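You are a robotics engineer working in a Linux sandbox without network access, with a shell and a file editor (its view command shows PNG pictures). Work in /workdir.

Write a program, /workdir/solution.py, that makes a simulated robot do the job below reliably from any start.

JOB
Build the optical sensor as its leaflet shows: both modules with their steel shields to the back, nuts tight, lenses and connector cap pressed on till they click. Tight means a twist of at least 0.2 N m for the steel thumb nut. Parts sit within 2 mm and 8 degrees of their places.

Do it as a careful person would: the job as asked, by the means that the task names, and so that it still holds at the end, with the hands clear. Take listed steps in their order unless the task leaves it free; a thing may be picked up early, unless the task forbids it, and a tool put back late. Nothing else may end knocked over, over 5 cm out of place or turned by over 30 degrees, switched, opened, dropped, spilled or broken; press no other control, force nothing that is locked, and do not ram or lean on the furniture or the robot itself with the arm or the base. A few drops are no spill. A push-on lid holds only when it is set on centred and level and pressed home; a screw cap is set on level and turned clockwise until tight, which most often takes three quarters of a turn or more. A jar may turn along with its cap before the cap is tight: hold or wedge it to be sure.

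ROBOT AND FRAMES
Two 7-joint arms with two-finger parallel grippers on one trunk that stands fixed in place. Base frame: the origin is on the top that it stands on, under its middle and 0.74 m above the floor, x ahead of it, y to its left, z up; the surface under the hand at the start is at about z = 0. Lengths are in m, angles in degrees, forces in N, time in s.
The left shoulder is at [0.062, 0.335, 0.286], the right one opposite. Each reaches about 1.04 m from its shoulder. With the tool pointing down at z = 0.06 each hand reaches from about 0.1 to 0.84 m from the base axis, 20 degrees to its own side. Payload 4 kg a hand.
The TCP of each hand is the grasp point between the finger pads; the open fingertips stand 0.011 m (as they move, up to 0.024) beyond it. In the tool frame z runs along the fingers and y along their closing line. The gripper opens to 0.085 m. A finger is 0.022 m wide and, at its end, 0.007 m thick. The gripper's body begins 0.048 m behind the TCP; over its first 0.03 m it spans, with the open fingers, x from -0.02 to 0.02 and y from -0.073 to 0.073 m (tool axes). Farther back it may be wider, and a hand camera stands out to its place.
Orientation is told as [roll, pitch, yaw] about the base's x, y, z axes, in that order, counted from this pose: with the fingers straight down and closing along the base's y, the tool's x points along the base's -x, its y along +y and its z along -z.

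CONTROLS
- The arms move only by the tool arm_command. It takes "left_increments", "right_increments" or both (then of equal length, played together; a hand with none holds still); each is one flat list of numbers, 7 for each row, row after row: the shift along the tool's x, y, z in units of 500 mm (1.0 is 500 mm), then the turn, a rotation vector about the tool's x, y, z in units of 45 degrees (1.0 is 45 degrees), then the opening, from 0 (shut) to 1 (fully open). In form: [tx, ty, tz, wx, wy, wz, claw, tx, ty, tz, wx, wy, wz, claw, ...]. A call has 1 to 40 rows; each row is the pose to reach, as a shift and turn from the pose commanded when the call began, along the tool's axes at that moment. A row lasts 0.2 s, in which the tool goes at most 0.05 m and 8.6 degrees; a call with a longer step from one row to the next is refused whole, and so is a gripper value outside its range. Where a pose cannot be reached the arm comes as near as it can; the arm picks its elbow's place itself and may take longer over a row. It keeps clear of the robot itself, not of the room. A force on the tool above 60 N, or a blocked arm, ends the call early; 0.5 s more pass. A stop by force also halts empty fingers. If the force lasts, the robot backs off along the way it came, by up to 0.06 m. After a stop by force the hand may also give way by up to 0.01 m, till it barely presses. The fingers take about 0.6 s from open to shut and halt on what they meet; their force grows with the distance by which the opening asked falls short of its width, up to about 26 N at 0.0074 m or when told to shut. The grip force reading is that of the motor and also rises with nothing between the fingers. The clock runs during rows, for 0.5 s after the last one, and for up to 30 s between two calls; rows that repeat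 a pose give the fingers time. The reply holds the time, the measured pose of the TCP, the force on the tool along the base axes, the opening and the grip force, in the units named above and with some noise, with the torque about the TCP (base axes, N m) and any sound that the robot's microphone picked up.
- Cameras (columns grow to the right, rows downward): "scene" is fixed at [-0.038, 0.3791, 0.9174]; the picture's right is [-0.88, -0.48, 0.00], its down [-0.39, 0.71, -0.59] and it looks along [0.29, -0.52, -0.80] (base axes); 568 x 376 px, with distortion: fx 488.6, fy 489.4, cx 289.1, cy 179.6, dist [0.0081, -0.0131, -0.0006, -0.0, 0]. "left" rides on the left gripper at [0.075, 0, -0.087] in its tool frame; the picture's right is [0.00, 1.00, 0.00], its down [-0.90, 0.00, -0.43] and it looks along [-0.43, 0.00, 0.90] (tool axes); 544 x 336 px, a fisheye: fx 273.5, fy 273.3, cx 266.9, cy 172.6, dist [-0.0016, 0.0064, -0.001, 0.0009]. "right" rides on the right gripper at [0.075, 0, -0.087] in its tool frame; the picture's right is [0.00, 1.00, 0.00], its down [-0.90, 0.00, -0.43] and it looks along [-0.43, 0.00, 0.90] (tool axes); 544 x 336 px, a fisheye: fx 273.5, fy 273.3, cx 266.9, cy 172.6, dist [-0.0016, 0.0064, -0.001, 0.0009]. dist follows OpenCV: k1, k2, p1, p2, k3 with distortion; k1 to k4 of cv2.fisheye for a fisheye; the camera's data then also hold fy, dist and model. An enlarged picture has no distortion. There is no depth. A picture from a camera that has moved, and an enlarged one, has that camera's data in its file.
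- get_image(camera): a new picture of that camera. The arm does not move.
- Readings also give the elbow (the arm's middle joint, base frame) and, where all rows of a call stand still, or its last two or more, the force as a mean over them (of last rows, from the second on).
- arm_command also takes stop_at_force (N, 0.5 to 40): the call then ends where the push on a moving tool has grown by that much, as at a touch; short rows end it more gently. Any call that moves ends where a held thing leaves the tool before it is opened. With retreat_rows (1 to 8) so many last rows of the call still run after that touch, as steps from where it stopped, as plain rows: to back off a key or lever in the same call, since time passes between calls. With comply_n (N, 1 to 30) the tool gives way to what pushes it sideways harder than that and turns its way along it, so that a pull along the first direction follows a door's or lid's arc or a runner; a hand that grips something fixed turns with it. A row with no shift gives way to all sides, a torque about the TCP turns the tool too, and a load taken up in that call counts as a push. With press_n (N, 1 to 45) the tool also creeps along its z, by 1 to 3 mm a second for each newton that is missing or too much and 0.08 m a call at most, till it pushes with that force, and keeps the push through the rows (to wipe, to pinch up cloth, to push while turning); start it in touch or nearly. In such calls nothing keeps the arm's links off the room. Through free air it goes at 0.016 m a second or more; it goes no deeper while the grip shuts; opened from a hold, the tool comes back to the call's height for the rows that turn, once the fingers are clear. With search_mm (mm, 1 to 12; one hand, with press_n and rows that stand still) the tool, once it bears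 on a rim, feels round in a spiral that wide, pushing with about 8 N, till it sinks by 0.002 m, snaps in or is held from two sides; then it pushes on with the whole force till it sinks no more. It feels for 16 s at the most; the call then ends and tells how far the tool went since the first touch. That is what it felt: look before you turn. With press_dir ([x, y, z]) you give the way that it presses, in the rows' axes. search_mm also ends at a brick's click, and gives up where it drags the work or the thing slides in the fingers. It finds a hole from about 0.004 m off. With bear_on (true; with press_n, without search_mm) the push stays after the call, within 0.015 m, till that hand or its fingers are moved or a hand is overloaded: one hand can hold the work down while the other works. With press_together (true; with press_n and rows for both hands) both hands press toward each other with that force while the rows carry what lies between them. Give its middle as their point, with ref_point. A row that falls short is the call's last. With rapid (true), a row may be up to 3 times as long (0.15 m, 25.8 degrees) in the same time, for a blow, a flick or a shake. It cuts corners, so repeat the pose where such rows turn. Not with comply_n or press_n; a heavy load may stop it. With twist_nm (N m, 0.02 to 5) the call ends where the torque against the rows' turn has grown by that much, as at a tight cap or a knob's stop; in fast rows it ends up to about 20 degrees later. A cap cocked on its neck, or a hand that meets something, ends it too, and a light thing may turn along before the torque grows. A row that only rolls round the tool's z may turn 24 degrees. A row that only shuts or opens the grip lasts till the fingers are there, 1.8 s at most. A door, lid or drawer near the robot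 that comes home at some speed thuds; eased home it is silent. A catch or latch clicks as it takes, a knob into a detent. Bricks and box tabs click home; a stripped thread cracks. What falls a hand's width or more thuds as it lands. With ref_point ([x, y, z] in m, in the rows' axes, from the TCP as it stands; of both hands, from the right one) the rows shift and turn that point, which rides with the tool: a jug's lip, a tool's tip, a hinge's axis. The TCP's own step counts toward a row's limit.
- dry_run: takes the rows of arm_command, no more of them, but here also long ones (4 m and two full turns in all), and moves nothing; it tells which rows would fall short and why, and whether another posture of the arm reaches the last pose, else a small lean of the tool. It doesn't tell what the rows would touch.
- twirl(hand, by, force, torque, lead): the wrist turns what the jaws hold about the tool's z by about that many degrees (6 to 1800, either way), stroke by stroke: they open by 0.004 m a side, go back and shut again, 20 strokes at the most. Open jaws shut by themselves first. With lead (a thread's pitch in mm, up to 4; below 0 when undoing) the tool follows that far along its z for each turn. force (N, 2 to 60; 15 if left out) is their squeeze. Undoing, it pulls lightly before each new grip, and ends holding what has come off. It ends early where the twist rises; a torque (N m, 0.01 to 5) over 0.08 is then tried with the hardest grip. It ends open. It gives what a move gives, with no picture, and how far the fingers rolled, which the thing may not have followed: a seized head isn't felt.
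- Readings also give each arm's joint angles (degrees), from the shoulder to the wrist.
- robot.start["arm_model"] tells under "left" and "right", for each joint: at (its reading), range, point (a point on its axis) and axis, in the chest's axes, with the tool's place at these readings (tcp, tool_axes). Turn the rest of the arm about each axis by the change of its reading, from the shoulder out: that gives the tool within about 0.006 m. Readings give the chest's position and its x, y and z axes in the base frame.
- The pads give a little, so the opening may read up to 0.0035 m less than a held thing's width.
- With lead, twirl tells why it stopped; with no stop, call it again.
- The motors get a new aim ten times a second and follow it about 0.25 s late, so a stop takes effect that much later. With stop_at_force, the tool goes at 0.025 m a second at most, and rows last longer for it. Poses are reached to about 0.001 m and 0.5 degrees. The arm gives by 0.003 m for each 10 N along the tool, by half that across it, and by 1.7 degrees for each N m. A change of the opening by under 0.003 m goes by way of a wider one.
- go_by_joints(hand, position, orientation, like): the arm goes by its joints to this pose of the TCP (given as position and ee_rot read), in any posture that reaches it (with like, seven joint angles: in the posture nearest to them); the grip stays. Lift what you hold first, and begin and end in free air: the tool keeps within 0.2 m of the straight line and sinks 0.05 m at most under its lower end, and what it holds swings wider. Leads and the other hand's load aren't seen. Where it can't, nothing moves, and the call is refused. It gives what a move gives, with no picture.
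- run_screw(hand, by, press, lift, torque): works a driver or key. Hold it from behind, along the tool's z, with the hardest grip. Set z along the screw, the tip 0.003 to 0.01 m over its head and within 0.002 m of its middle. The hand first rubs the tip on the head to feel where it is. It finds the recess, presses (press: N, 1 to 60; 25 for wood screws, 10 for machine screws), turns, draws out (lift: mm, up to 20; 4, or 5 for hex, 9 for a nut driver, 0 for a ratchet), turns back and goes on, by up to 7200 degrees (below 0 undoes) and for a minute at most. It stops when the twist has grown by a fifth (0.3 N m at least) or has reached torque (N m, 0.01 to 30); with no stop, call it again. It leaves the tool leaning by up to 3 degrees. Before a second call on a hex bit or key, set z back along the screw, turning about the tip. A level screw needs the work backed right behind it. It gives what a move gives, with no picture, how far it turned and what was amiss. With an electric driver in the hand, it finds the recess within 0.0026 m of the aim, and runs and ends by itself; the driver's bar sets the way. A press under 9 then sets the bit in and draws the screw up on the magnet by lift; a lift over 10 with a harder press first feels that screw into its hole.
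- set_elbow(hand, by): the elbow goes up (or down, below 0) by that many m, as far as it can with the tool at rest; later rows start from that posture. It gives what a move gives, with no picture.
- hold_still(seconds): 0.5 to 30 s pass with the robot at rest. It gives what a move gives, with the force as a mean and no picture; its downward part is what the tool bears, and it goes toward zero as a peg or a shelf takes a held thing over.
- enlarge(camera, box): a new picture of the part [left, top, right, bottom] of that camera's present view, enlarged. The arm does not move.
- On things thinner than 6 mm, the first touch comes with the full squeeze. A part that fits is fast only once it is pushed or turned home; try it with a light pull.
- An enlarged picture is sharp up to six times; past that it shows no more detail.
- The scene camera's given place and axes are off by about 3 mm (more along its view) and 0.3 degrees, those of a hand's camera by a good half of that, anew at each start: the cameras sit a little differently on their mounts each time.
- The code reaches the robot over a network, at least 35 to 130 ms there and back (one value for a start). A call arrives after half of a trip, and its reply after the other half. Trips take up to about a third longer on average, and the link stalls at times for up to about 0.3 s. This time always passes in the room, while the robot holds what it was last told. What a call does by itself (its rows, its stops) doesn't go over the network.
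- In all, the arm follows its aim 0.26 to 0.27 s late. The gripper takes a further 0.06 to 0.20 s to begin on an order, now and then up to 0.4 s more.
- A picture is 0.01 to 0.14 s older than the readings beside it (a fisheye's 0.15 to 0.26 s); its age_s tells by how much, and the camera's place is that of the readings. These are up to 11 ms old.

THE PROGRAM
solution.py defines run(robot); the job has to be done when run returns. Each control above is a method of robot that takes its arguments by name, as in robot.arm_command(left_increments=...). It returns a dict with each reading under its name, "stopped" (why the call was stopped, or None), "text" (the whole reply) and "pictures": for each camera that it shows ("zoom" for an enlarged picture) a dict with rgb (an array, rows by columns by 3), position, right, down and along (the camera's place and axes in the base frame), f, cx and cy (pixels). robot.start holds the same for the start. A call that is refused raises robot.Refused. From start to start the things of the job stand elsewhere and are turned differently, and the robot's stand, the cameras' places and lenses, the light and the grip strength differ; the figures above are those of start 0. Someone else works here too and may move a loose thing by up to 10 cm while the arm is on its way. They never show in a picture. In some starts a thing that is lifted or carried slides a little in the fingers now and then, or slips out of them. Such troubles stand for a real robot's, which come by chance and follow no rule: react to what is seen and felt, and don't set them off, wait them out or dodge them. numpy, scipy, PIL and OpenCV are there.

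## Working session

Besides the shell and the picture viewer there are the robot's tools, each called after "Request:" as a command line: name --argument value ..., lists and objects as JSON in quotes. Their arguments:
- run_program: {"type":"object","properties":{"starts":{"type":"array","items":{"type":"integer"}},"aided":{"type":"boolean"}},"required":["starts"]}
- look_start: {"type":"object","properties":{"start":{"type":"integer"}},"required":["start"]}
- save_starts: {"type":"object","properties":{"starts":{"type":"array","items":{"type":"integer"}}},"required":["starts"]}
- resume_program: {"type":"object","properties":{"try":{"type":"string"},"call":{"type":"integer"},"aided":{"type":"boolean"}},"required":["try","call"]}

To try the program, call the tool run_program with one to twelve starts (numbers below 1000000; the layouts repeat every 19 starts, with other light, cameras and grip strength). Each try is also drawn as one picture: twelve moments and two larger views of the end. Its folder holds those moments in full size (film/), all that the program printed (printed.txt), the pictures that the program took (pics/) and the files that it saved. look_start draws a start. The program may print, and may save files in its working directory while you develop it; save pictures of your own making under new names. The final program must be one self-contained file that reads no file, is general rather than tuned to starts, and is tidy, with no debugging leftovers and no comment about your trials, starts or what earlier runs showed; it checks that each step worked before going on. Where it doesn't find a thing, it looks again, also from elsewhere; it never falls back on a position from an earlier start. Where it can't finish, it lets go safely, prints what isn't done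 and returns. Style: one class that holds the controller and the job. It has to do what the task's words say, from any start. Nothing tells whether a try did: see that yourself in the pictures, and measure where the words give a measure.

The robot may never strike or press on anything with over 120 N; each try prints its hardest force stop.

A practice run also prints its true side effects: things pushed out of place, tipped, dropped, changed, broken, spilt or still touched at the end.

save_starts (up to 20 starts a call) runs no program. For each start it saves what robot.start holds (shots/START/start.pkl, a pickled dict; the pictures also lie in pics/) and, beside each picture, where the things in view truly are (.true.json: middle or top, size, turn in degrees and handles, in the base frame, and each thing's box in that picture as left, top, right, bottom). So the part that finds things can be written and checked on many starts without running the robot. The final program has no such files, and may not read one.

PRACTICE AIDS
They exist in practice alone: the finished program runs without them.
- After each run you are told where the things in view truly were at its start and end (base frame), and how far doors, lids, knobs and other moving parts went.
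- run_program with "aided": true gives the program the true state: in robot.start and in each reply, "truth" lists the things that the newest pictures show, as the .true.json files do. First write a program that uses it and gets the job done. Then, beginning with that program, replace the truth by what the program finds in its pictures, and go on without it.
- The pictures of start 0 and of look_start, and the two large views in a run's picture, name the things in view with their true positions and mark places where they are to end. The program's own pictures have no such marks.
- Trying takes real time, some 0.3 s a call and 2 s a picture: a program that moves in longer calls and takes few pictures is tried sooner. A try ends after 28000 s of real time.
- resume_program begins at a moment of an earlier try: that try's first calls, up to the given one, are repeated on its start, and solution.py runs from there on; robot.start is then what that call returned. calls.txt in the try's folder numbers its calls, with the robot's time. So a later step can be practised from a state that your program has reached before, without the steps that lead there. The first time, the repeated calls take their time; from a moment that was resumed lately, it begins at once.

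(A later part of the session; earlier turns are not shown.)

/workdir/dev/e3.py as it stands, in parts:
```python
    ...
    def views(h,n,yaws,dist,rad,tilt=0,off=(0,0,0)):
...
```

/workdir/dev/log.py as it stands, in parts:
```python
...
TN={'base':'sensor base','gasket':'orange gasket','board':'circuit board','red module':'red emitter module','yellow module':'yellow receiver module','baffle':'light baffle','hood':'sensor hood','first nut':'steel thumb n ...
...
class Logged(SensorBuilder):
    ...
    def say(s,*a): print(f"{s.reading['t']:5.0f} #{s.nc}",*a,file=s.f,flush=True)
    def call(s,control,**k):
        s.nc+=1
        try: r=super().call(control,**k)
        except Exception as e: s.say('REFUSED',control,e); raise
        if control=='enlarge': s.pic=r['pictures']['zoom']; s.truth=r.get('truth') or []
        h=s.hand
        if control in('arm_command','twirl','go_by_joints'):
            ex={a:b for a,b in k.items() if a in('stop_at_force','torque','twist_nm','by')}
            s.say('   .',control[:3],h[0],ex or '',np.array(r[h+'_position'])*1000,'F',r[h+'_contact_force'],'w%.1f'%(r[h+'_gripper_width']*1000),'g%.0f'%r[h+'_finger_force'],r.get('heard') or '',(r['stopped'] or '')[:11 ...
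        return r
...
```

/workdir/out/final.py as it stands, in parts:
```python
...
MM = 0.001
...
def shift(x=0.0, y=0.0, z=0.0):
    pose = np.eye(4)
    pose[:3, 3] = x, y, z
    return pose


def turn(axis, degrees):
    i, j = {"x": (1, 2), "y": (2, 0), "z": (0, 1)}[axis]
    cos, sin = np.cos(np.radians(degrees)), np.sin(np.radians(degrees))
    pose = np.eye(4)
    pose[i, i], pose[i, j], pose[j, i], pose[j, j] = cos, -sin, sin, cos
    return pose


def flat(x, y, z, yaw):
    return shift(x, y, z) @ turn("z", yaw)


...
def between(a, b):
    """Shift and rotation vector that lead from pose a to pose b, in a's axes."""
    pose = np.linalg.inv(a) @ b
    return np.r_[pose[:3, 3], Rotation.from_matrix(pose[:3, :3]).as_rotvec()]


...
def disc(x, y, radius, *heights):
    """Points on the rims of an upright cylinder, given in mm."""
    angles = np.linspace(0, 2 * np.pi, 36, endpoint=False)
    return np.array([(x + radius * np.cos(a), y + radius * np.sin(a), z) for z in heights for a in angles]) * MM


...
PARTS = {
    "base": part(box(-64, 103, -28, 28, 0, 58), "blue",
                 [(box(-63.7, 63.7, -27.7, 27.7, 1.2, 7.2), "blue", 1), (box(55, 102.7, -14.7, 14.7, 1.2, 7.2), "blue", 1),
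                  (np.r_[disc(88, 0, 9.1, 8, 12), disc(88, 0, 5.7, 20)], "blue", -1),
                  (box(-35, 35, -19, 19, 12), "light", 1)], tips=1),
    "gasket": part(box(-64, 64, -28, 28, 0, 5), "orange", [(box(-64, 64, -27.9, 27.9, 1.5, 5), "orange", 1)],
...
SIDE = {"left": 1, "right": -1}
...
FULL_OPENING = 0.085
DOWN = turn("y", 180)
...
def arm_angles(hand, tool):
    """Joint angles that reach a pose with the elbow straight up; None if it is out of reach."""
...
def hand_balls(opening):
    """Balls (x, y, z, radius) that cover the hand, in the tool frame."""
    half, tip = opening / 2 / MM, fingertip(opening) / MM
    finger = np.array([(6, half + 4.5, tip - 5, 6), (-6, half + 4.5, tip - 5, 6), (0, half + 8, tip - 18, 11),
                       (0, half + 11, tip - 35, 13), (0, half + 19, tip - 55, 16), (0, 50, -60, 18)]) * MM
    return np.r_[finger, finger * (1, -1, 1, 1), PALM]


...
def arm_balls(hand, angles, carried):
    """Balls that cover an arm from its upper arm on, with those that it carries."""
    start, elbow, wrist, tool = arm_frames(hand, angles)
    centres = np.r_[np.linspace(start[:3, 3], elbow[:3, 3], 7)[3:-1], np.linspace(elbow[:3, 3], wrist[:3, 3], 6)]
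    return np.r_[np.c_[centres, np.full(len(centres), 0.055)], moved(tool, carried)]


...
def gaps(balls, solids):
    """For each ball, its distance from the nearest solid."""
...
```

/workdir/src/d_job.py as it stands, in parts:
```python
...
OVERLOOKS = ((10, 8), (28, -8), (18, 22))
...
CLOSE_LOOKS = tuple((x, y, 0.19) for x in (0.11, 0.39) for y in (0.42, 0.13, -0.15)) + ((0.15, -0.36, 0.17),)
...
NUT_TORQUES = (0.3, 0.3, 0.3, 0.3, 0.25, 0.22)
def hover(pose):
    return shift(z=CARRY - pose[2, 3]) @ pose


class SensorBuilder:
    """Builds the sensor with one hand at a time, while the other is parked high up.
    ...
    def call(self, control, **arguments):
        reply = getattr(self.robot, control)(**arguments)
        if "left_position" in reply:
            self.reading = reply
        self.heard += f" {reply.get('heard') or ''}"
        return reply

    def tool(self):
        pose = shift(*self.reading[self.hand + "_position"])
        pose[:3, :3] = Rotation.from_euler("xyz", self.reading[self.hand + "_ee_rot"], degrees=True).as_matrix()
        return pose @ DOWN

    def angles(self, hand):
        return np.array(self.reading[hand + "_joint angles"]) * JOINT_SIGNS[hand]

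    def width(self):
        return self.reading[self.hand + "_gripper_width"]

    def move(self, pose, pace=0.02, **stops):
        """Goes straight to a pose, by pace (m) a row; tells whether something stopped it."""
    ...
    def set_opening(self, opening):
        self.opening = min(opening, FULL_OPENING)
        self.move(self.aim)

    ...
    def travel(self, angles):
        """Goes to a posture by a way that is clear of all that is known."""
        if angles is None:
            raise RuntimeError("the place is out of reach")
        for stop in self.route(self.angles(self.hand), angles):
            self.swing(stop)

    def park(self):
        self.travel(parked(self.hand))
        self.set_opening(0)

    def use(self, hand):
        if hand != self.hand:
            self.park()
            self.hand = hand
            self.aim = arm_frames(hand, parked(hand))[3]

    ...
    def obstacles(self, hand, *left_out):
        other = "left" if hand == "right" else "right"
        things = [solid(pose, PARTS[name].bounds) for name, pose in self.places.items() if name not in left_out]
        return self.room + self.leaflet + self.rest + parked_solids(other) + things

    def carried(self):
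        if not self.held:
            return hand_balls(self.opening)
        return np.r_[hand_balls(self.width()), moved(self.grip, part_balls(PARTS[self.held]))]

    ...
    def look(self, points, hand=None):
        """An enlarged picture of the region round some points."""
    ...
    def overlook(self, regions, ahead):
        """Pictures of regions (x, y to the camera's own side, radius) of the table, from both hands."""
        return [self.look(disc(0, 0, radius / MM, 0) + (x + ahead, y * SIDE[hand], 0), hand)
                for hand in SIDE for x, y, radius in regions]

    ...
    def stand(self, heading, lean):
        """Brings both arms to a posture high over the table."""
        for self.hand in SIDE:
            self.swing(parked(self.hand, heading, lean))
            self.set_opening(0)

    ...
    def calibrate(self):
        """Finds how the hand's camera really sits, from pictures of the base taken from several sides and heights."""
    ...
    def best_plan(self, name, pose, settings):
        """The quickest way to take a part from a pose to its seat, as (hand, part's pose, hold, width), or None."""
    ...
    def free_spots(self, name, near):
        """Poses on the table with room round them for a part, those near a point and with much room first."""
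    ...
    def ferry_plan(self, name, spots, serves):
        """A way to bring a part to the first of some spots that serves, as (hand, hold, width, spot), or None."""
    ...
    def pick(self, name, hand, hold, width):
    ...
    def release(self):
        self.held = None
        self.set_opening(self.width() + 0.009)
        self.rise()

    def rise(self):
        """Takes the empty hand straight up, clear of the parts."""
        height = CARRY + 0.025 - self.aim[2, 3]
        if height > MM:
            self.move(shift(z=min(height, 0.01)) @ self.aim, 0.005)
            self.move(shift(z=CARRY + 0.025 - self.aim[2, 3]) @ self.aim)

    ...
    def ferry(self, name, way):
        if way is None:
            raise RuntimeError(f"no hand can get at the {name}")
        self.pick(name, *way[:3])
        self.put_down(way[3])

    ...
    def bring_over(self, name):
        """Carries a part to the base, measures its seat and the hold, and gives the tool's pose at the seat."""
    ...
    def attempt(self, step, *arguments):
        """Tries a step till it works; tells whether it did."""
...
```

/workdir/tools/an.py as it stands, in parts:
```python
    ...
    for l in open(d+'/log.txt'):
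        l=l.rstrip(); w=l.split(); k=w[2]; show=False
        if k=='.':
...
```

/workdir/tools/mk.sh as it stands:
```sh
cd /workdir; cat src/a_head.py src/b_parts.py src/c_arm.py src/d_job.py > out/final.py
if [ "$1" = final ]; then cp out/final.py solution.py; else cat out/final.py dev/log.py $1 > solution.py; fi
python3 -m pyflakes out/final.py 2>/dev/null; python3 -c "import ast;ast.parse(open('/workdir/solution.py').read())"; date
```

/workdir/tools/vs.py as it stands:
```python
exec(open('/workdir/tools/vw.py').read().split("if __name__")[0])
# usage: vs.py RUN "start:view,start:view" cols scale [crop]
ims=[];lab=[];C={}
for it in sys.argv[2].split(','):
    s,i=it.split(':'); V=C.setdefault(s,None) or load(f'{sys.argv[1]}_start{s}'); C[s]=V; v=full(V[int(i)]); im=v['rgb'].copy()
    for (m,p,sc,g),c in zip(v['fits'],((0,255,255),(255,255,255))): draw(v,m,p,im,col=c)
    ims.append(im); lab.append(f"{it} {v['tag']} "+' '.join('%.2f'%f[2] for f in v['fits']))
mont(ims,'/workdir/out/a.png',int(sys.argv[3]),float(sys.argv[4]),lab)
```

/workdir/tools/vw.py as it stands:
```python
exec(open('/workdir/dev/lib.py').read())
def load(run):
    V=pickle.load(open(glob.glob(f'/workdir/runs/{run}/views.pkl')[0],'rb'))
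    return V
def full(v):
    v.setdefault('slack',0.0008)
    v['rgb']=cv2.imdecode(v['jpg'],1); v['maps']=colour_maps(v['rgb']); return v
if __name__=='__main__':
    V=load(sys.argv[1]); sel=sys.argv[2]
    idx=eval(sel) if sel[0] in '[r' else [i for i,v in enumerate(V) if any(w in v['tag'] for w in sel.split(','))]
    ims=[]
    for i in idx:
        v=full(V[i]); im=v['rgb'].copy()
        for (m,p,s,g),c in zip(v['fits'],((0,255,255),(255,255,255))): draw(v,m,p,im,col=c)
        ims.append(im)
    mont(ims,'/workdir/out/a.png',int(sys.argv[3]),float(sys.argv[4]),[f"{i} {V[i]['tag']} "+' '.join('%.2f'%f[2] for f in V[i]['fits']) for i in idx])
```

```bash
cd /workdir && for s in 28 32 34 35; do echo "== $s"; grep -h -E "twi |lowered .* nut|grip .* nut|SETBACK" runs/021_start$s/log.txt | sed -E 's/F \[[^]]*\]//; s/ +/ /g; s/\[[-0-9., ]{30,}\]$//' | cut -c1-200 | head -14; done; for s in 22 25 26; do echo "== $s";  grep -B9 "has left the fingers" runs/021_start$s/log.txt | cut -c1-170; done
```

```text
== 28
 396 #258 grip first nut v70 s=1.00 [-0.1 -0.6 -0.5] [ 0. -0.5 0. ] T[-0.2 0.9 -0.3 -0. ] tilt 0
 400 #260 lowered first nut: off [-0.5 0.8 -6.5 0. -0.1 -0.1]
 462 #261 . twi l {'by': 900, 'torque': 0.3} [ 257.1 -122.4 73.7] w37.3 g0 900.0 
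 534 #262 . twi l {'by': 900, 'torque': 0.3} [ 256.9 -122. 71.9] w36.7 g0 900.0 
 584 #263 . twi l {'by': 900, 'torque': 0.3} [ 258. -122. 71.4] w35.9 g0 the twist at the wrist rose to the torque asked for 373.0 .0, 47.1, -0.4, 114.0, 0.4]
 611 #288 grip second nut v76 s=0.99 [-0.2 -0.3 -0.5] [ 0.1 -0.1 0. ] T[-0.2 0.5 1.1 -0. ] tilt 1
 615 #290 lowered second nut: off [ 0.1 0.3 -6.8 -0. -0.2 -0.2]
 675 #291 . twi l {'by': 900, 'torque': 0.3} [ 249.6 -227.1 75.9] w37.1 g0 820.0 
 747 #292 . twi l {'by': 900, 'torque': 0.3} [ 248.7 -226.3 75. ] w35.8 g0 900.0 
 800 #293 . twi l {'by': 900, 'torque': 0.3} [ 248.4 -226.9 74.4] w36.1 g0 the twist at the wrist rose to the torque asked for 455.0 .0, 47.1, -0.4, 114.0, 0.4]
 803 #296 SETBACK RuntimeError("the second nut didn't come tight")
 827 #321 SETBACK RuntimeError("the second nut isn't where it was")
 834 #342 SETBACK RuntimeError('no hand can get at the second nut')
 834 #342 SETBACK RuntimeError('no hand can get at the second nut')
== 32
 369 #244 SETBACK RuntimeError('the hood has left the fingers')
 458 #314 grip first nut v97 s=1.00 [ 0. -0.3 -0.3] [ 0.1 0.1 -0. ] T[ 0. -0.9 0.4 -0. ] tilt 1
 461 #316 lowered first nut: off [-0.3 0.1 -6.6 -0.1 -0. 0.2]
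 524 #317 . twi l {'by': 900, 'torque': 0.3} [ 386.1 -158.7 74.7] w38.0 g0 880.0 
 595 #318 . twi l {'by': 900, 'torque': 0.3} [ 387.4 -158.3 72. ] w38.0 g0 900.0 
 648 #319 . twi l {'by': 900, 'torque': 0.3} [ 387.5 -157.7 71.1] w38.0 g0 the twist at the wrist rose to the torque asked for 419.0 bow: [0.1165, -0.3234, 0.7018]
 676 #344 grip second nut v103 s=1.00 [ 0.3 -0.5 -0.2] [ 0.1 0.4 -0. ] T[-0.6 -0.5 0.2 -0. ] tilt 1
 679 #346 lowered second nut: off [-0.2 -0.2 -6.9 0.1 -0. 0. ]
 741 #347 . twi l {'by': 900, 'torque': 0.3} [ 284.1 -172.7 75.4] w38.1 g0 900.0 
 814 #348 . twi l {'by': 900, 'torque': 0.3} [ 283.7 -173.4 74. ] w38.1 g0 900.0 
 864 #349 . twi l {'by': 900, 'torque': 0.3} [ 283.7 -173.3 73.7] w38.1 g0 the twist at the wrist rose to the torque asked for 373.0 bow: [0.1165, -0.3234, 0.7018]
 867 #352 SETBACK RuntimeError("the second nut didn't come tight")
 914 #406 SETBACK RuntimeError("the second nut isn't where it was")
 984 #483 SETBACK RuntimeError("the second nut isn't where it was")
== 34
 551 #331 grip first nut v85 s=0.98 [ 0.3 -0.4 -0.6] [ 0.1 -0.1 -0. ] T[ 0.3 -0.6 0.3 -0. ] tilt 1
 555 #333 lowered first nut: off [ 0.6 -0.2 -6.4 -0. -0.1 0. ]
 617 #334 . twi l {'by': 900, 'torque': 0.3} [417.3 12. 75.1] w37.6 g0 860.0 
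 689 #335 . twi l {'by': 900, 'torque': 0.3} [417.7 11.9 73.8] w37.6 g0 900.0 
 741 #336 . twi l {'by': 900, 'torque': 0.3} [418.8 11.8 72.7] w37.0 g0 the twist at the wrist rose to the torque asked for 419.0 47.0, 0.3, 113.9, -0.1]
 770 #361 grip second nut v91 s=1.00 [ 0.4 -0.6 -0.4] [ 0.1 0. -0. ] T[ 0.1 -1. 0.1 0. ] tilt 0
 774 #363 lowered second nut: off [ 0.1 0.2 -6.6 -0. 0.1 -0.1]
 836 #364 . twi l {'by': 900, 'torque': 0.3} [452.5 110.4 74.8] w37.7 g0 880.0 
 908 #365 . twi l {'by': 900, 'torque': 0.3} [452.4 110.8 73.2] w36.7 g0 900.0 
 960 #366 . twi l {'by': 900, 'torque': 0.3} [452.7 110.8 73.3] w36.2 g0 the twist at the wrist rose to the torque asked for 419.0 , 47.0, 0.3, 113.9, -0.1]
 963 #369 SETBACK RuntimeError("the second nut didn't come tight")
 985 #394 SETBACK RuntimeError("the second nut isn't where it was")
 1011 #422 SETBACK RuntimeError("the second nut isn't where it was")
 1034 #448 SETBACK RuntimeError("the second nut isn't where it was")
== 35
 136 #86 SETBACK RuntimeError("the board isn't where it was")
 380 #265 grip first nut v86 s=0.96 [-0.3 0.4 -0.2] [-0.1 -0.5 0. ] T[-0.1 0.8 0.5 0. ] tilt 1
 383 #267 lowered first nut: off [-0.4 0.5 -6.4 0.1 0. 0.2]
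 445 #268 . twi l {'by': 900, 'torque': 0.3} [297.5 2.1 74.9] w37.8 g0 860.0 
 517 #269 . twi l {'by': 900, 'torque': 0.3} [297.3 1.3 73.1] w37.1 g0 900.0 
 587 #270 . twi l {'by': 900, 'torque': 0.3} [297.2 1.9 73.8] w36.5 g0 the twist at the wrist rose to the torque asked for 591.0 .5, 47.2, -0.5, 113.9, 0.9]
 590 #273 SETBACK RuntimeError("the first nut didn't come tight")
 628 #314 grip first nut v109 s=0.99 [-0.3 0.8 -0.3] [-0.1 -0.2 0. ] T[-0.7 0.9 0.7 -0. ] tilt 1
 632 #317 lowered first nut: off [ 0.2 0.2 -15.3 0.1 0.3 0.1]
 639 #326 grip first nut v112 s=0.99 [-0.1 0.2 0. ] [-0. -0.3 0. ] T[-0.4 0.9 0.4 0. ] tilt 0
 643 #329 lowered first nut: off [ 0.1 -0.6 -15.2 0.1 -0.2 0. ]
 651 #338 grip first nut v115 s=1.00 [ 0.1 -0.2 -0.1] [0. 0.1 0. ] T[-0.2 0.8 -0.5 0. ] tilt 0
 655 #341 lowered first nut: off [ 0.7 -0.7 -15.1 0.1 -0.2 -0.1]
 656 #342 SETBACK RuntimeError("the first nut doesn't go in")
== 22
  158 #81    . arm r {'stop_at_force': 4} [305.1 184.   30.3] F [-0.1, -0.4, 0.8] w72.1 g0  
  159 #83 spot gasket v45 s=1.00 moved [0.1 0.4 0. ] T[ 0.6 -0.9 -0.   0.2] tilt 0
  161 #84    . arm r  [305.5 184.2  30.9] F [-0.3, -0.4, 0.2] w55.8 g44  
  162 #85    . arm r  [306.1 184.5  40.5] F [0.1, -0.1, 0.0] w55.8 g44  
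  163 #86    . arm r  [305.5 184.3  90.4] F [0.0, 1.1, -0.3] w55.8 g43  
  166 #87    . go_ r  [311.8 -81.3  90.7] F [0.4, -0.6, 0.2] w55.8 g44  
  167 #89 spot base v46 s=0.81 moved [ 0. -0.  0.] T[ 0.5 -0.7 -0.  -0.1] tilt 0
  168 #91 seat gasket v47 s=0.76 moved [ 0.   0.2 -0. ] T[ 0.5 -0.6 -0.  -0.2] tilt 0
  171 #92    . arm r  [406.3 -62.5  91.4] F [-0.7, -0.3, -0.3] w0.3 g32  stopped in row 5 (right hand): the held thing left the tool; the commanded pose is now the measur
  171 #92 SETBACK RuntimeError('the gasket has left the fingers')
== 25
   90 #60    . arm l  [464.2 369.   40.9] F [-0.4, -0.5, -1.1] w56.0 g22  
   91 #61    . arm l  [464.3 368.6  90.1] F [0.5, 0.5, 0.3] w56.0 g22  
   94 #62    . go_ l  [398.3 206.8  90.6] F [0.1, 0.0, 0.4] w56.0 g22  
   95 #64 spot base v28 s=0.88 moved [ 0.1 -0.3 -0.3] T[-0.2 -1.2 -0.  -0. ] tilt 0
   96 #66 seat gasket v29 s=0.85 moved [-0.1 -0.   0.3] T[-0.3 -1.2 -0.   0.2] tilt 0
   98 #67    . arm l  [305.4 185.7  89.7] F [-0.5, 0.0, -0.5] w56.0 g22  
   99 #69 grip gasket v30 s=1.00 [-0.2  0.9  0.1] [-0.1 -0.   0. ] T[-0.2 -1.1  0.1  0.1] tilt 0
  100 #70    . arm l {'stop_at_force': 4} [306.5 186.5  79.6] F [0.1, -0.2, -0.6] w56.0 g22  
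  104 #71    . arm l {'stop_at_force': 4} [306.4 184.7  58.8] F [0.6, -0.1, -0.2] w0.0 g18  stopped in row 16 (left hand): the held thing left the tool; the commanded pos
  104 #71 SETBACK RuntimeError('the gasket has left the fingers')
== 26
  102 #54    . arm r {'stop_at_force': 4} [319.9 213.2  32. ] F [0.0, -0.4, -0.4] w72.5 g0  
  102 #56 spot gasket v27 s=1.00 moved [ 0.2 -0.4 -0. ] T[ 0.9  0.3 -0.  -0.1] tilt 0
  104 #57    . arm r  [320.  213.8  32.2] F [0.5, -0.7, 2.4] w55.9 g23  
  106 #58    . arm r  [319.2 213.5  41.4] F [-0.5, 0.2, -0.2] w55.9 g22  
  107 #59    . arm r  [319.8 212.   92.1] F [-0.8, -0.4, 0.1] w55.9 g23  
  110 #60    . go_ r  [268.3 149.   92.7] F [0.6, 0.2, -0.6] w55.9 g22  
  111 #62 spot base v28 s=0.80 moved [-0.4  0.2  0.1] T[ 0.3 -0.5 -0.  -0.4] tilt 0
  113 #64 seat gasket v29 s=0.75 moved [ 0.2  0.  -0.1] T[ 0.4 -0.4 -0.  -0.5] tilt 0
  115 #65    . arm r  [216.3  67.6  91.4] F [-0.8, -0.2, 0.3] w26.5 g2  stopped in row 5 (right hand): the held thing left the tool; the commanded pose is now the measure
  115 #65 SETBACK RuntimeError('the gasket has left the fingers')
```

```bash
cd /workdir && sed -i 's/l=l.rstrip(); w=l.split(); k=w\[2\]; show=False/l=l.rstrip(); w=l.split(); k=w[2] if len(w)>2 else ""; show=False/' tools/an.py && sed -i "s/,r\['text'\]\[-260:\] if r.get('fingers rolled',0)<800 else ''\]/]/" dev/log.py && python3 tools/an.py 021 | cut -c1-170 | grep -v "no hand can\|not found\|isn't where" | head -90; for s in 19 21 32; do echo "== $s";  grep -B4 "has left the fingers" runs/021_start$s/log.txt | cut -c1-130; done; grep -B12 "met something" runs/021_start20/log.txt | cut -c1-150
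```

```text
== 021_start19
 197 #121 grip red module v42 s=0.98 [-1.5 1.1 -0. ] [ 0. -1.2 -0.2] T[ 1.5 1.2 -0.2 0.6] tilt 1
 229 #143 grip yellow module v46 s=0.79 [-2.5 0.2 -0.3] [ 0. -6.5 0. ] T[-0.2 2.8 0.2 -0. ] tilt 1
 667 #317 SETBACK ('the second nut has left the fingers')
 668 #318 . arm l [ 297.8 -298.5 40.1] w0.0 g26 stopped in row 3 (left hand): the held thing left the tool
 923 #381 NOTE recheck 1.0 the twist at the wrist rose to the torque asked for
 950 #404 grip red lens v115 s=0.95 [-1.4 0.7 -0.5] [-0.3 -1.5 0. ] T[-0.7 -0.9 0.9 0. ] tilt 2
 1057 #478 . go_ l [ 187.7 -241.2 101.5] w0.1 g30 stopped (left hand): the held thing left the tool
 1057 #478 SETBACK ('the cap has left the fingers')
== 021_start20
 272 #165 grip red module v50 s=0.96 [-2.1 0.5 0.5] [ 0. -1. -0.2] T[-1.3 -0.6 -1.1 -0.4] tilt 0
 376 #234 SETBACK ('the fingers met something on the way to the hood')
 381 #240 SETBACK ('the hood lies elsewhere')
 912 #360 NOTE recheck 22.0 the twist at the wrist rose to the torque asked for
== 021_start21
 120 #68 grip gasket v30 s=1.00 [-1.5 0.1 0.3] [ 0.1 -0.1 -0.1] T[-0.7 0.5 -0.3 0.5] tilt 1
 162 #95 grip board v36 s=0.96 [-1.6 -0.1 3.3] [-0. -0.1 -0. ] T[-1. -0.6 0.7 0.2] tilt 0
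 282 #166 . go_ r [252. 100.7 116.4] w0.2 g35 stopped (right hand): the held thing left the tool
 282 #166 SETBACK ('the yellow module has left the fingers')
 363 #234 grip baffle v78 s=0.98 [-1.4 -0.6 0.5] [ 0.1 -0.5 -0.1] T[-0.4 -0.6 -0.7 0. ] tilt 0
 402 #261 grip hood v84 s=0.96 [-1.2 -0.1 9.5] [ 0. 0.1 -0. ] T[-0.3 -0. 0.7 -0.2] tilt 0
 866 #338 NOTE recheck 1.0 the twist at the wrist rose to the torque asked for
 902 #359 grip red lens v102 s=0.97 [-3.3 1.3 3.1] [-0.2 -0.4 -0. ] T[-3.8 2. -1.8 -0. ] tilt 1
 1000 #413 grip yellow lens v112 s=0.93 [-2.1 0.4 2.5] [-0.1 -1.3 0. ] T[-0. -3.8 -2.3 0. ] tilt 1
 1081 #469 grip cap v124 s=0.88 [-1.4 0.1 -0.2] [-0. -3.4 -0. ] T[-2.4 0.4 0.3 0. ] tilt 0
 1092 #476 inspect cap v125 s=0.83/0.59 base [ 0.4 -0.2 0.1] own [ 0. 0. -3.8] T[-1.1 0. 0. 0.2] tilt 0 T[-1.5 -0.4 -0.9 -0. ] tilt 0
== 021_start22
 171 #92 . arm r [406.3 -62.5 91.4] w0.3 g32 stopped in row 5 (right hand): the held thing left the tool
 171 #92 SETBACK ('the gasket has left the fingers')
 277 #165 surveyed v48..101 lost {'gasket'} [('orange gasket', [0.386, -0.065, 0.025], 56)]
 379 #236 surveyed v102..155 lost {'gasket'} [('orange gasket', [0.386, -0.065, 0.025], 56)]
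 480 #307 surveyed v156..209 lost {'gasket'} [('orange gasket', [0.386, -0.065, 0.025], 56)]
 588 #378 surveyed v210..263 lost {'gasket'} [('orange gasket', [0.386, -0.065, 0.025], 56)]
 692 #449 surveyed v264..317 lost {'gasket'} [('orange gasket', [0.386, -0.065, 0.025], 56)]
== 021_start25
 104 #71 . arm l {'stop_at_force': 4} [306.4 184.7 58.8] w0.0 g18 stopped in row 16 (left hand): the held thing left the tool
 104 #71 SETBACK ('the gasket has left the fingers')
== 021_start26
 115 #65 . arm r [216.3 67.6 91.4] w26.5 g2 stopped in row 5 (right hand): the held thing left the tool
 115 #65 SETBACK ('the gasket has left the fingers')
 123 #88 surveyed v30..47 lost set() [('orange gasket', [0.242, 0.099, 0.009], 166)]
== 021_start28
 241 #148 grip yellow module v46 s=0.82 [ 0.2 -0.1 -2.3] [ 0. -6.3 -0. ] T[0.5 0.2 2.6 0.2] tilt 1
 803 #296 SETBACK ("the second nut didn't come tight")
 827 #321 spot second nut v95 s=0.16 moved [ 1.2 0.7 29.3] T[168.4 223.9 -43. 0. ] tilt 0
== 021_start31
 246 #160 spot yellow module v52 s=0.00 moved [ 0. 0. -0.] T[-45. -29.4 -0. -11. ] tilt 0
 337 #233 grip baffle v81 s=0.98 [-1.6 0.2 0.4] [-0.1 -0.6 0.1] T[-0.1 -2. -0.3 0.2] tilt 3
 376 #260 grip hood v87 s=0.96 [ 1.7 -0.7 -0.1] [0.1 0.2 0.1] T[ 0.6 -0.4 0.3 0.4] tilt 0
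 857 #341 NOTE recheck 1.0 the twist at the wrist rose to the torque asked for
== 021_start32
 300 #200 grip baffle v61 s=1.00 [-2.4 0.4 0.2] [ 0.1 -0.9 -0.1] T[-0.9 1.7 0.1 0.4] tilt 2
 369 #244 . arm l [ 299.2 -300.8 100.7] w0.0 g22 stopped in row 3 (left hand): the held thing left the tool
 369 #244 SETBACK ('the hood has left the fingers')
 867 #352 SETBACK ("the second nut didn't come tight")
 914 #406 spot second nut v140 s=0.36 moved [ 0.7 3.3 -41.6] T[ -5. -34.2 -43. -0. ] tilt 0
 984 #483 spot second nut v195 s=0.46 moved [1.2 1.7 0.7] T[ 43.3 -62.3 -43. 0. ] tilt 0
 1097 #606 spot second nut v286 s=0.54 moved [-1.1 1.3 -6.9] T[ 38.8 133.4 -43. 0. ] tilt 0
== 021_start34
 340 #196 grip yellow module v57 s=1.00 [-1.7 -0.6 -0.2] [-0. 0.3 0.1] T[ 0.6 -0.5 -0.1 0. ] tilt 1
 963 #369 SETBACK ("the second nut didn't come tight")
 985 #394 spot second nut v110 s=0.24 moved [ -0.9 -2. -34.2] T[ 138. -187.3 -43. -0. ] tilt 0
 1011 #422 spot second nut v129 s=0.37 moved [-1.1 -2. -6.5] T[ 72.3 -220.8 -43. -0. ] tilt 0
 1034 #448 spot second nut v148 s=0.29 moved [2.6 0.3 1.6] T[203.5 113.3 -43. -0. ] tilt 0
 1054 #473 spot second nut v167 s=0.28 moved [ 2.1 -0.1 37.8] T[213. -93.4 -43. -0. ] tilt 0
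 1075 #498 spot second nut v186 s=0.27 moved [ 2.7 0.2 -3.8] T[185.1 141.6 -43. -0. ] tilt 0
== 021_start35
 136 #86 spot board v33 s=0.03 moved [0.8 2.9 9.5] T[54.2 10. -0. 8.1] tilt 0
 590 #273 SETBACK ("the first nut didn't come tight")
 632 #317 lowered first nut: off [ 0.2 0.2 -15.3 0.1 0.3 0.1]
 643 #329 lowered first nut: off [ 0.1 -0.6 -15.2 0.1 -0.2 0. ]
 655 #341 lowered first nut: off [ 0.7 -0.7 -15.1 0.1 -0.2 -0.1]
 656 #342 SETBACK ("the first nut doesn't go in")
 694 #376 lowered first nut: off [ 0.1 -0.4 -15. -0. 0.3 -0. ]
 706 #388 lowered first nut: off [ 0.2 0.2 -15.1 -0. -0.1 -0.1]
 718 #400 lowered first nut: off [ 0.6 -0.3 -15.4 0. -0.2 -0.2]
 719 #401 SETBACK ("the first nut doesn't go in")
 758 #435 lowered first nut: off [ -0.5 0.2 -15.3 -0. 0.1 0. ]
 770 #447 lowered first nut: off [ -0.4 0.1 -15.5 -0. 0. -0.1]
 782 #459 lowered first nut: off [ -0.2 -0.3 -15.4 0. -0.1 -0.1]
 783 #460 SETBACK ("the first nut doesn't go in")
 821 #494 lowered first nut: off [ 0.2 -0.4 -15.1 0.1 -0.1 0.1]
 833 #506 lowered first nut: off [ 0.1 0.1 -15.4 0.1 -0.1 0.1]
 844 #518 lowered first nut: off [ -0. -0.4 -15.5 -0.1 0.2 0. ]
 845 #519 SETBACK ("the first nut doesn't go in")
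 884 #553 lowered first nut: off [ 0.9 0.5 -15.7 -0.1 0. -0. ]
 896 #565 lowered first nut: off [ 0.9 -0.1 -15.6 -0.1 -0.1 -0.1]
 907 #577 lowered first nut: off [ -0.3 -0.1 -15.6 -0.1 0. -0. ]
 908 #578 SETBACK ("the first nut doesn't go in")
== 021_start37
== 19
  662 #313    . arm l {'stop_at_force': 4} [ 298.7 -299.7   28. ] F [0.3, -0.8, -0.1] w40.5 g0  
  664 #315 spot second nut v84 s=1.00 moved [ 0.1  0.  -2.6] T[ 0.4 -1.2  0.   0. ] tilt 0
  665 #316    . arm l  [ 298.7 -299.6   28.1] F [-0.1, 0.6, -0.7] w24.4 g39  
  667 #317    . arm l  [ 299.1 -299.6   38.8] F [-0.3, 0.2, 1.4] w0.0 g29  
  667 #317 SETBACK RuntimeError('the second nut has left the fingers')
--
 1054 #475    . arm l  [ 180.1 -240.1   31.3] F [0.1, -0.5, -0.5] w19.3 g39  
 1055 #476    . arm l  [ 180.2 -240.    41.2] F [-0.3, 0.9, -0.7] w19.3 g39  
 1056 #477    . arm l  [ 180.6 -239.7  101.4] F [-0.3, 0.1, 0.1] w18.1 g1  
 1057 #478    . go_ l  [ 187.7 -241.2  101.5] F [2.1, 0.8, 0.1] w0.1 g30  stopped (left hand): the held thing left the tool; the c
 1057 #478 SETBACK RuntimeError('the cap has left the fingers')
== 21
  276 #163    . arm r  [141.6 218.9  26.9] F [0.2, 1.3, -0.3] w25.8 g43  
  277 #164    . arm r  [141.3 219.1  36.9] F [-0.1, -0.3, 0.5] w25.8 g43  
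  278 #165    . arm r  [142.3 217.9  96.3] F [-0.4, 0.3, 0.0] w25.8 g43  
  282 #166    . go_ r  [252.  100.7 116.4] F [-0.3, 0.1, 0.6] w0.2 g35  stopped (right hand): the held thing left the tool; the co
  282 #166 SETBACK RuntimeError('the yellow module has left the fingers')
== 32
  364 #241 spot hood v68 s=0.91 moved [ 0.  -0.3 -0. ] T[ 1.4  0.4 -0.   0.1] tilt 0
  366 #242    . arm l  [ 299.6 -299.8   31.2] F [-0.6, 0.1, -0.3] w56.3 g26  
  367 #243    . arm l  [ 299.1 -300.2   41.5] F [-0.4, -1.3, -2.5] w56.3 g26  
  369 #244    . arm l  [ 299.2 -300.8  100.7] F [0.7, -0.3, 0.9] w0.0 g22  stopped in row 3 (left hand): the held thing left the t
  369 #244 SETBACK RuntimeError('the hood has left the fingers')
  357 #222 lowered baffle: off [-0.   0.8  0.3 -0.  -0.2  0.2]
  359 #223    . arm r  [240.8 -19.6  55.1] F [0.3, -0.4, -0.5] w17.4 g0  
  360 #224    . arm r  [240.9 -19.6  64.8] F [-0.1, 0.2, 0.0] w17.4 g0  
  361 #225    . arm r  [240.3 -20.5  94.1] F [-0.7, 0.1, -0.1] w17.4 g0  
  362 #227 inspect baffle v63 s=0.92/1.00 base [0.  0.2 0. ] own [-0.3 -0.4 -0.5] T[-0.8 -0.  -0.   0.1] tilt 0 T[-0.6  0.2 -0.   0.1] tilt 0
  362 #227 PICK hood right tilt 0 w 0.056 from [ 321.4 -205.1   -0. ]
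  364 #228    . arm r  [240.4 -20.5  94.3] F [-0.2, 0.1, -0.2] w72.8 g0  
  368 #229    . go_ r  [ 321.5 -205.4  101.8] F [0.0, 0.5, 0.0] w72.8 g0  
  370 #231 spot hood v64 s=0.95 moved [-2.8 -3.2 -0. ] T[ 0.1 -0.8 -0.   0.4] tilt 0
  371 #232    . arm r  [ 325.6 -202.8  101.7] F [-0.7, 0.3, -0.1] w72.8 g0  
  373 #233    . arm r {'stop_at_force': 5} [ 325.  -203.4   61.9] F [0.3, -0.7, 0.5] w72.5 g0  
  376 #234    . arm r {'stop_at_force': 4} [ 325.3 -203.2   45.6] F [0.2, 0.7, 1.0] w72.6 g0  stopped in row 10 (right hand): the force on the tool ch
  376 #234 SETBACK RuntimeError('the fingers met something on the way to the hood')
```

```bash
cd /workdir && cat > dev/x1.py <<'E'

class Exp(Logged):
    def tighten(s,name): s.release()
    def mount(s,name): SensorBuilder.mount(s,name)
    def around(s,name,point):
        s.held=None; s.set_opening(FULL_OPENING); s.move(shift(z=0.16-s.aim[2,3])@s.aim)
        T=s.robot.get_image(camera=s.hand).get('truth') or []
        T=[t for t in T if t['name']==TN[name]]
        if T:
            t=min(T,key=lambda t:np.linalg.norm(np.array(t['centre'][:2])-point[:2])); s.say('NOTE fell',name,t,'from',point*1000); point=np.r_[np.array(t['centre'][:2])+s.rng.normal(0,0.012,2),0]
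        else: s.say('NOTE unseen',name)
        s.places[name]=shift(point[0],point[1],0)
        solids=s.obstacles(s.hand); stands=[]
        for yaw in range(0,360,15):
            a=arm_angles(s.hand,flat(point[0],point[1],0.13,yaw)@DOWN@shift(0.015))
            if a is not None and gaps(arm_balls(s.hand,a,s.carried()),solids).min()>0.009: stands.append(a)
        R=np.abs(PARTS[name].bounds).max()/MM+55; first=len(s.views)
        for roll in (-135,-45,45,135) if stands else ():
            s.travel(min(stands,key=lambda a:abs(a[6]-roll))); s.call('hold_still',seconds=0.5)
            s.look(disc(point[0]/MM,point[1]/MM,R,0,40)); s.views[-1]['tag']='fell '+name
        s.cases.append(dict(name=name,views=list(range(first,len(s.views))),point=point,built=list(s.built),places=dict(s.places),cal=s.hand in s.mounts))
    def let_fall(s,name,way):
        rows=[]; 
        for k in range(4): rows+=[*(way*(k+1)/4/0.5),0,0,0,0 if k<1 else (s.width()+0.004)/FULL_OPENING]
        p=s.aim[:3,3]; s.held=None; s.opening=s.width()+0.004
        s.call('arm_command',**{s.hand+'_increments':rows}); s.aim=s.tool(); s.around(name,p)
    def on_stack(s,name):
        plan=s.plan(name)
        if plan is None:
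            settings={h:s.settings(h,name) for h in SIDE}
            s.ferry(name,s.ferry_plan(name,s.free_spots(name,s.places[name][:2,3]),lambda spot:s.best_plan(name,spot,settings))); plan=s.plan(name)
        hand,s.places[name],hold,width=plan
        if hand not in s.mounts: s.use(hand); s.calibrate()
        s.pick(name,hand,hold,width); s.bring_over(name)
        if s.rng.random()<0.5: s.let_fall(name,np.array([0,0,0.006]))
        else:
            a=s.rng.uniform(0,6.28); d=np.array([np.cos(a),np.sin(a),0]); s.move(s.aim@shift(*-d*s.rng.uniform(0.03,0.05))); s.let_fall(name,d*0.05)
    def on_table(s,name):
        way=s.ferry_plan(name,s.free_spots(name,np.array([0.3,0.0])),lambda _:True)
        if way is None: return
        s.pick(name,*way[:3]); s.travel(arm_angles(s.hand,hover(way[3])@np.linalg.inv(s.grip)))
        for t in s.rng.permutation([(45,0),(-35,0),(0,45),(0,-45),(30,30),(40,-30)]):
            P=shift(z=0.025)@s.aim@turn('y',t[0])@turn('x',t[1]); a=arm_angles(s.hand,P)
            if a is not None and gaps(arm_balls(s.hand,a,hand_balls(0.04)),s.obstacles(s.hand,name)).min()>0.01 and abs(a[6]-s.angles(s.hand)[6])<90: s.move(P); break
        s.let_fall(name,np.zeros(3))
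    def build(s):
        s.rng=np.random.default_rng(int(s.reading['left_position'][0]*1e4)+int(s.reading['left_joint angles'][6]*10)+5000); s.cases=[]
        import re; k=re.findall(r'start(\d+)',os.getcwd()); N=list(PARTS)
        stage=[1,1,2,3,4,5,6,6,7,9,10,11][int(k[-1])%12] if k else int(s.rng.integers(1,12)); s.say('NOTE stage',stage,os.getcwd())
        s.stand(*OVERLOOKS[0]); s.attempt(s.survey,N)
        try:
            for name in N[1:stage]:
                if not s.attempt(s.mount,name): stage=N.index(name); break
            else: s.attempt(s.on_stack,N[stage])
            for name in N[stage+1:]:
                if name not in s.lost: s.attempt(s.on_table,name)
            s.park(); s.call('hold_still',seconds=0.5); n=len(s.views); s.overlook(CLOSE_LOOKS,0)
            for v in s.views[n:]: v['tag']='end'
        finally: pickle.dump(s.cases,open('cases.pkl','wb'))
TRIES=2
def run(robot):
    b=Exp(robot)
    try: b.build()
    finally: pickle.dump(b.views,open('views.pkl','wb'))
E
cat > /tmp/e.py <<'E'
import sys; sys.path.insert(0,'/workdir/tools'); from ed import *
p='src/d_job.py'
between(p,'''        hold, self.held = np.linalg.inv(self.grip), None
        for torque''','''    def inspect''','''        self.held, rolled = None, 0
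        for torque in NUT_TORQUES:
            reply = self.call("twirl", hand=self.hand, by=900, force=15, torque=torque, lead=1.0)
            rolled += reply["fingers rolled"]
            if "twist" in (reply["stopped"] or ""):
                break
        self.aim, self.opening = self.tool(), self.width()
        self.rise()
        self.move(shift(z=0.03) @ self.aim)
        if "twist" not in (reply["stopped"] or "") or rolled < 1500:
            raise RuntimeError(f"the {name} didn't come tight")

''')
E
python3 /tmp/e.py && sh tools/mk.sh dev/x1.py; python3 tools/vs.py 021 "22:49,22:52,22:57,25:31,26:31,26:34" 3 0.8; cat runs/021_start22/printed.txt | head -5
```

```text
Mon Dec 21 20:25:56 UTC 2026
Setback: the gasket has left the fingers
Setback: not found: gasket
Setback: not found: gasket
Setback: not found: gasket
Setback: not found: gasket
```

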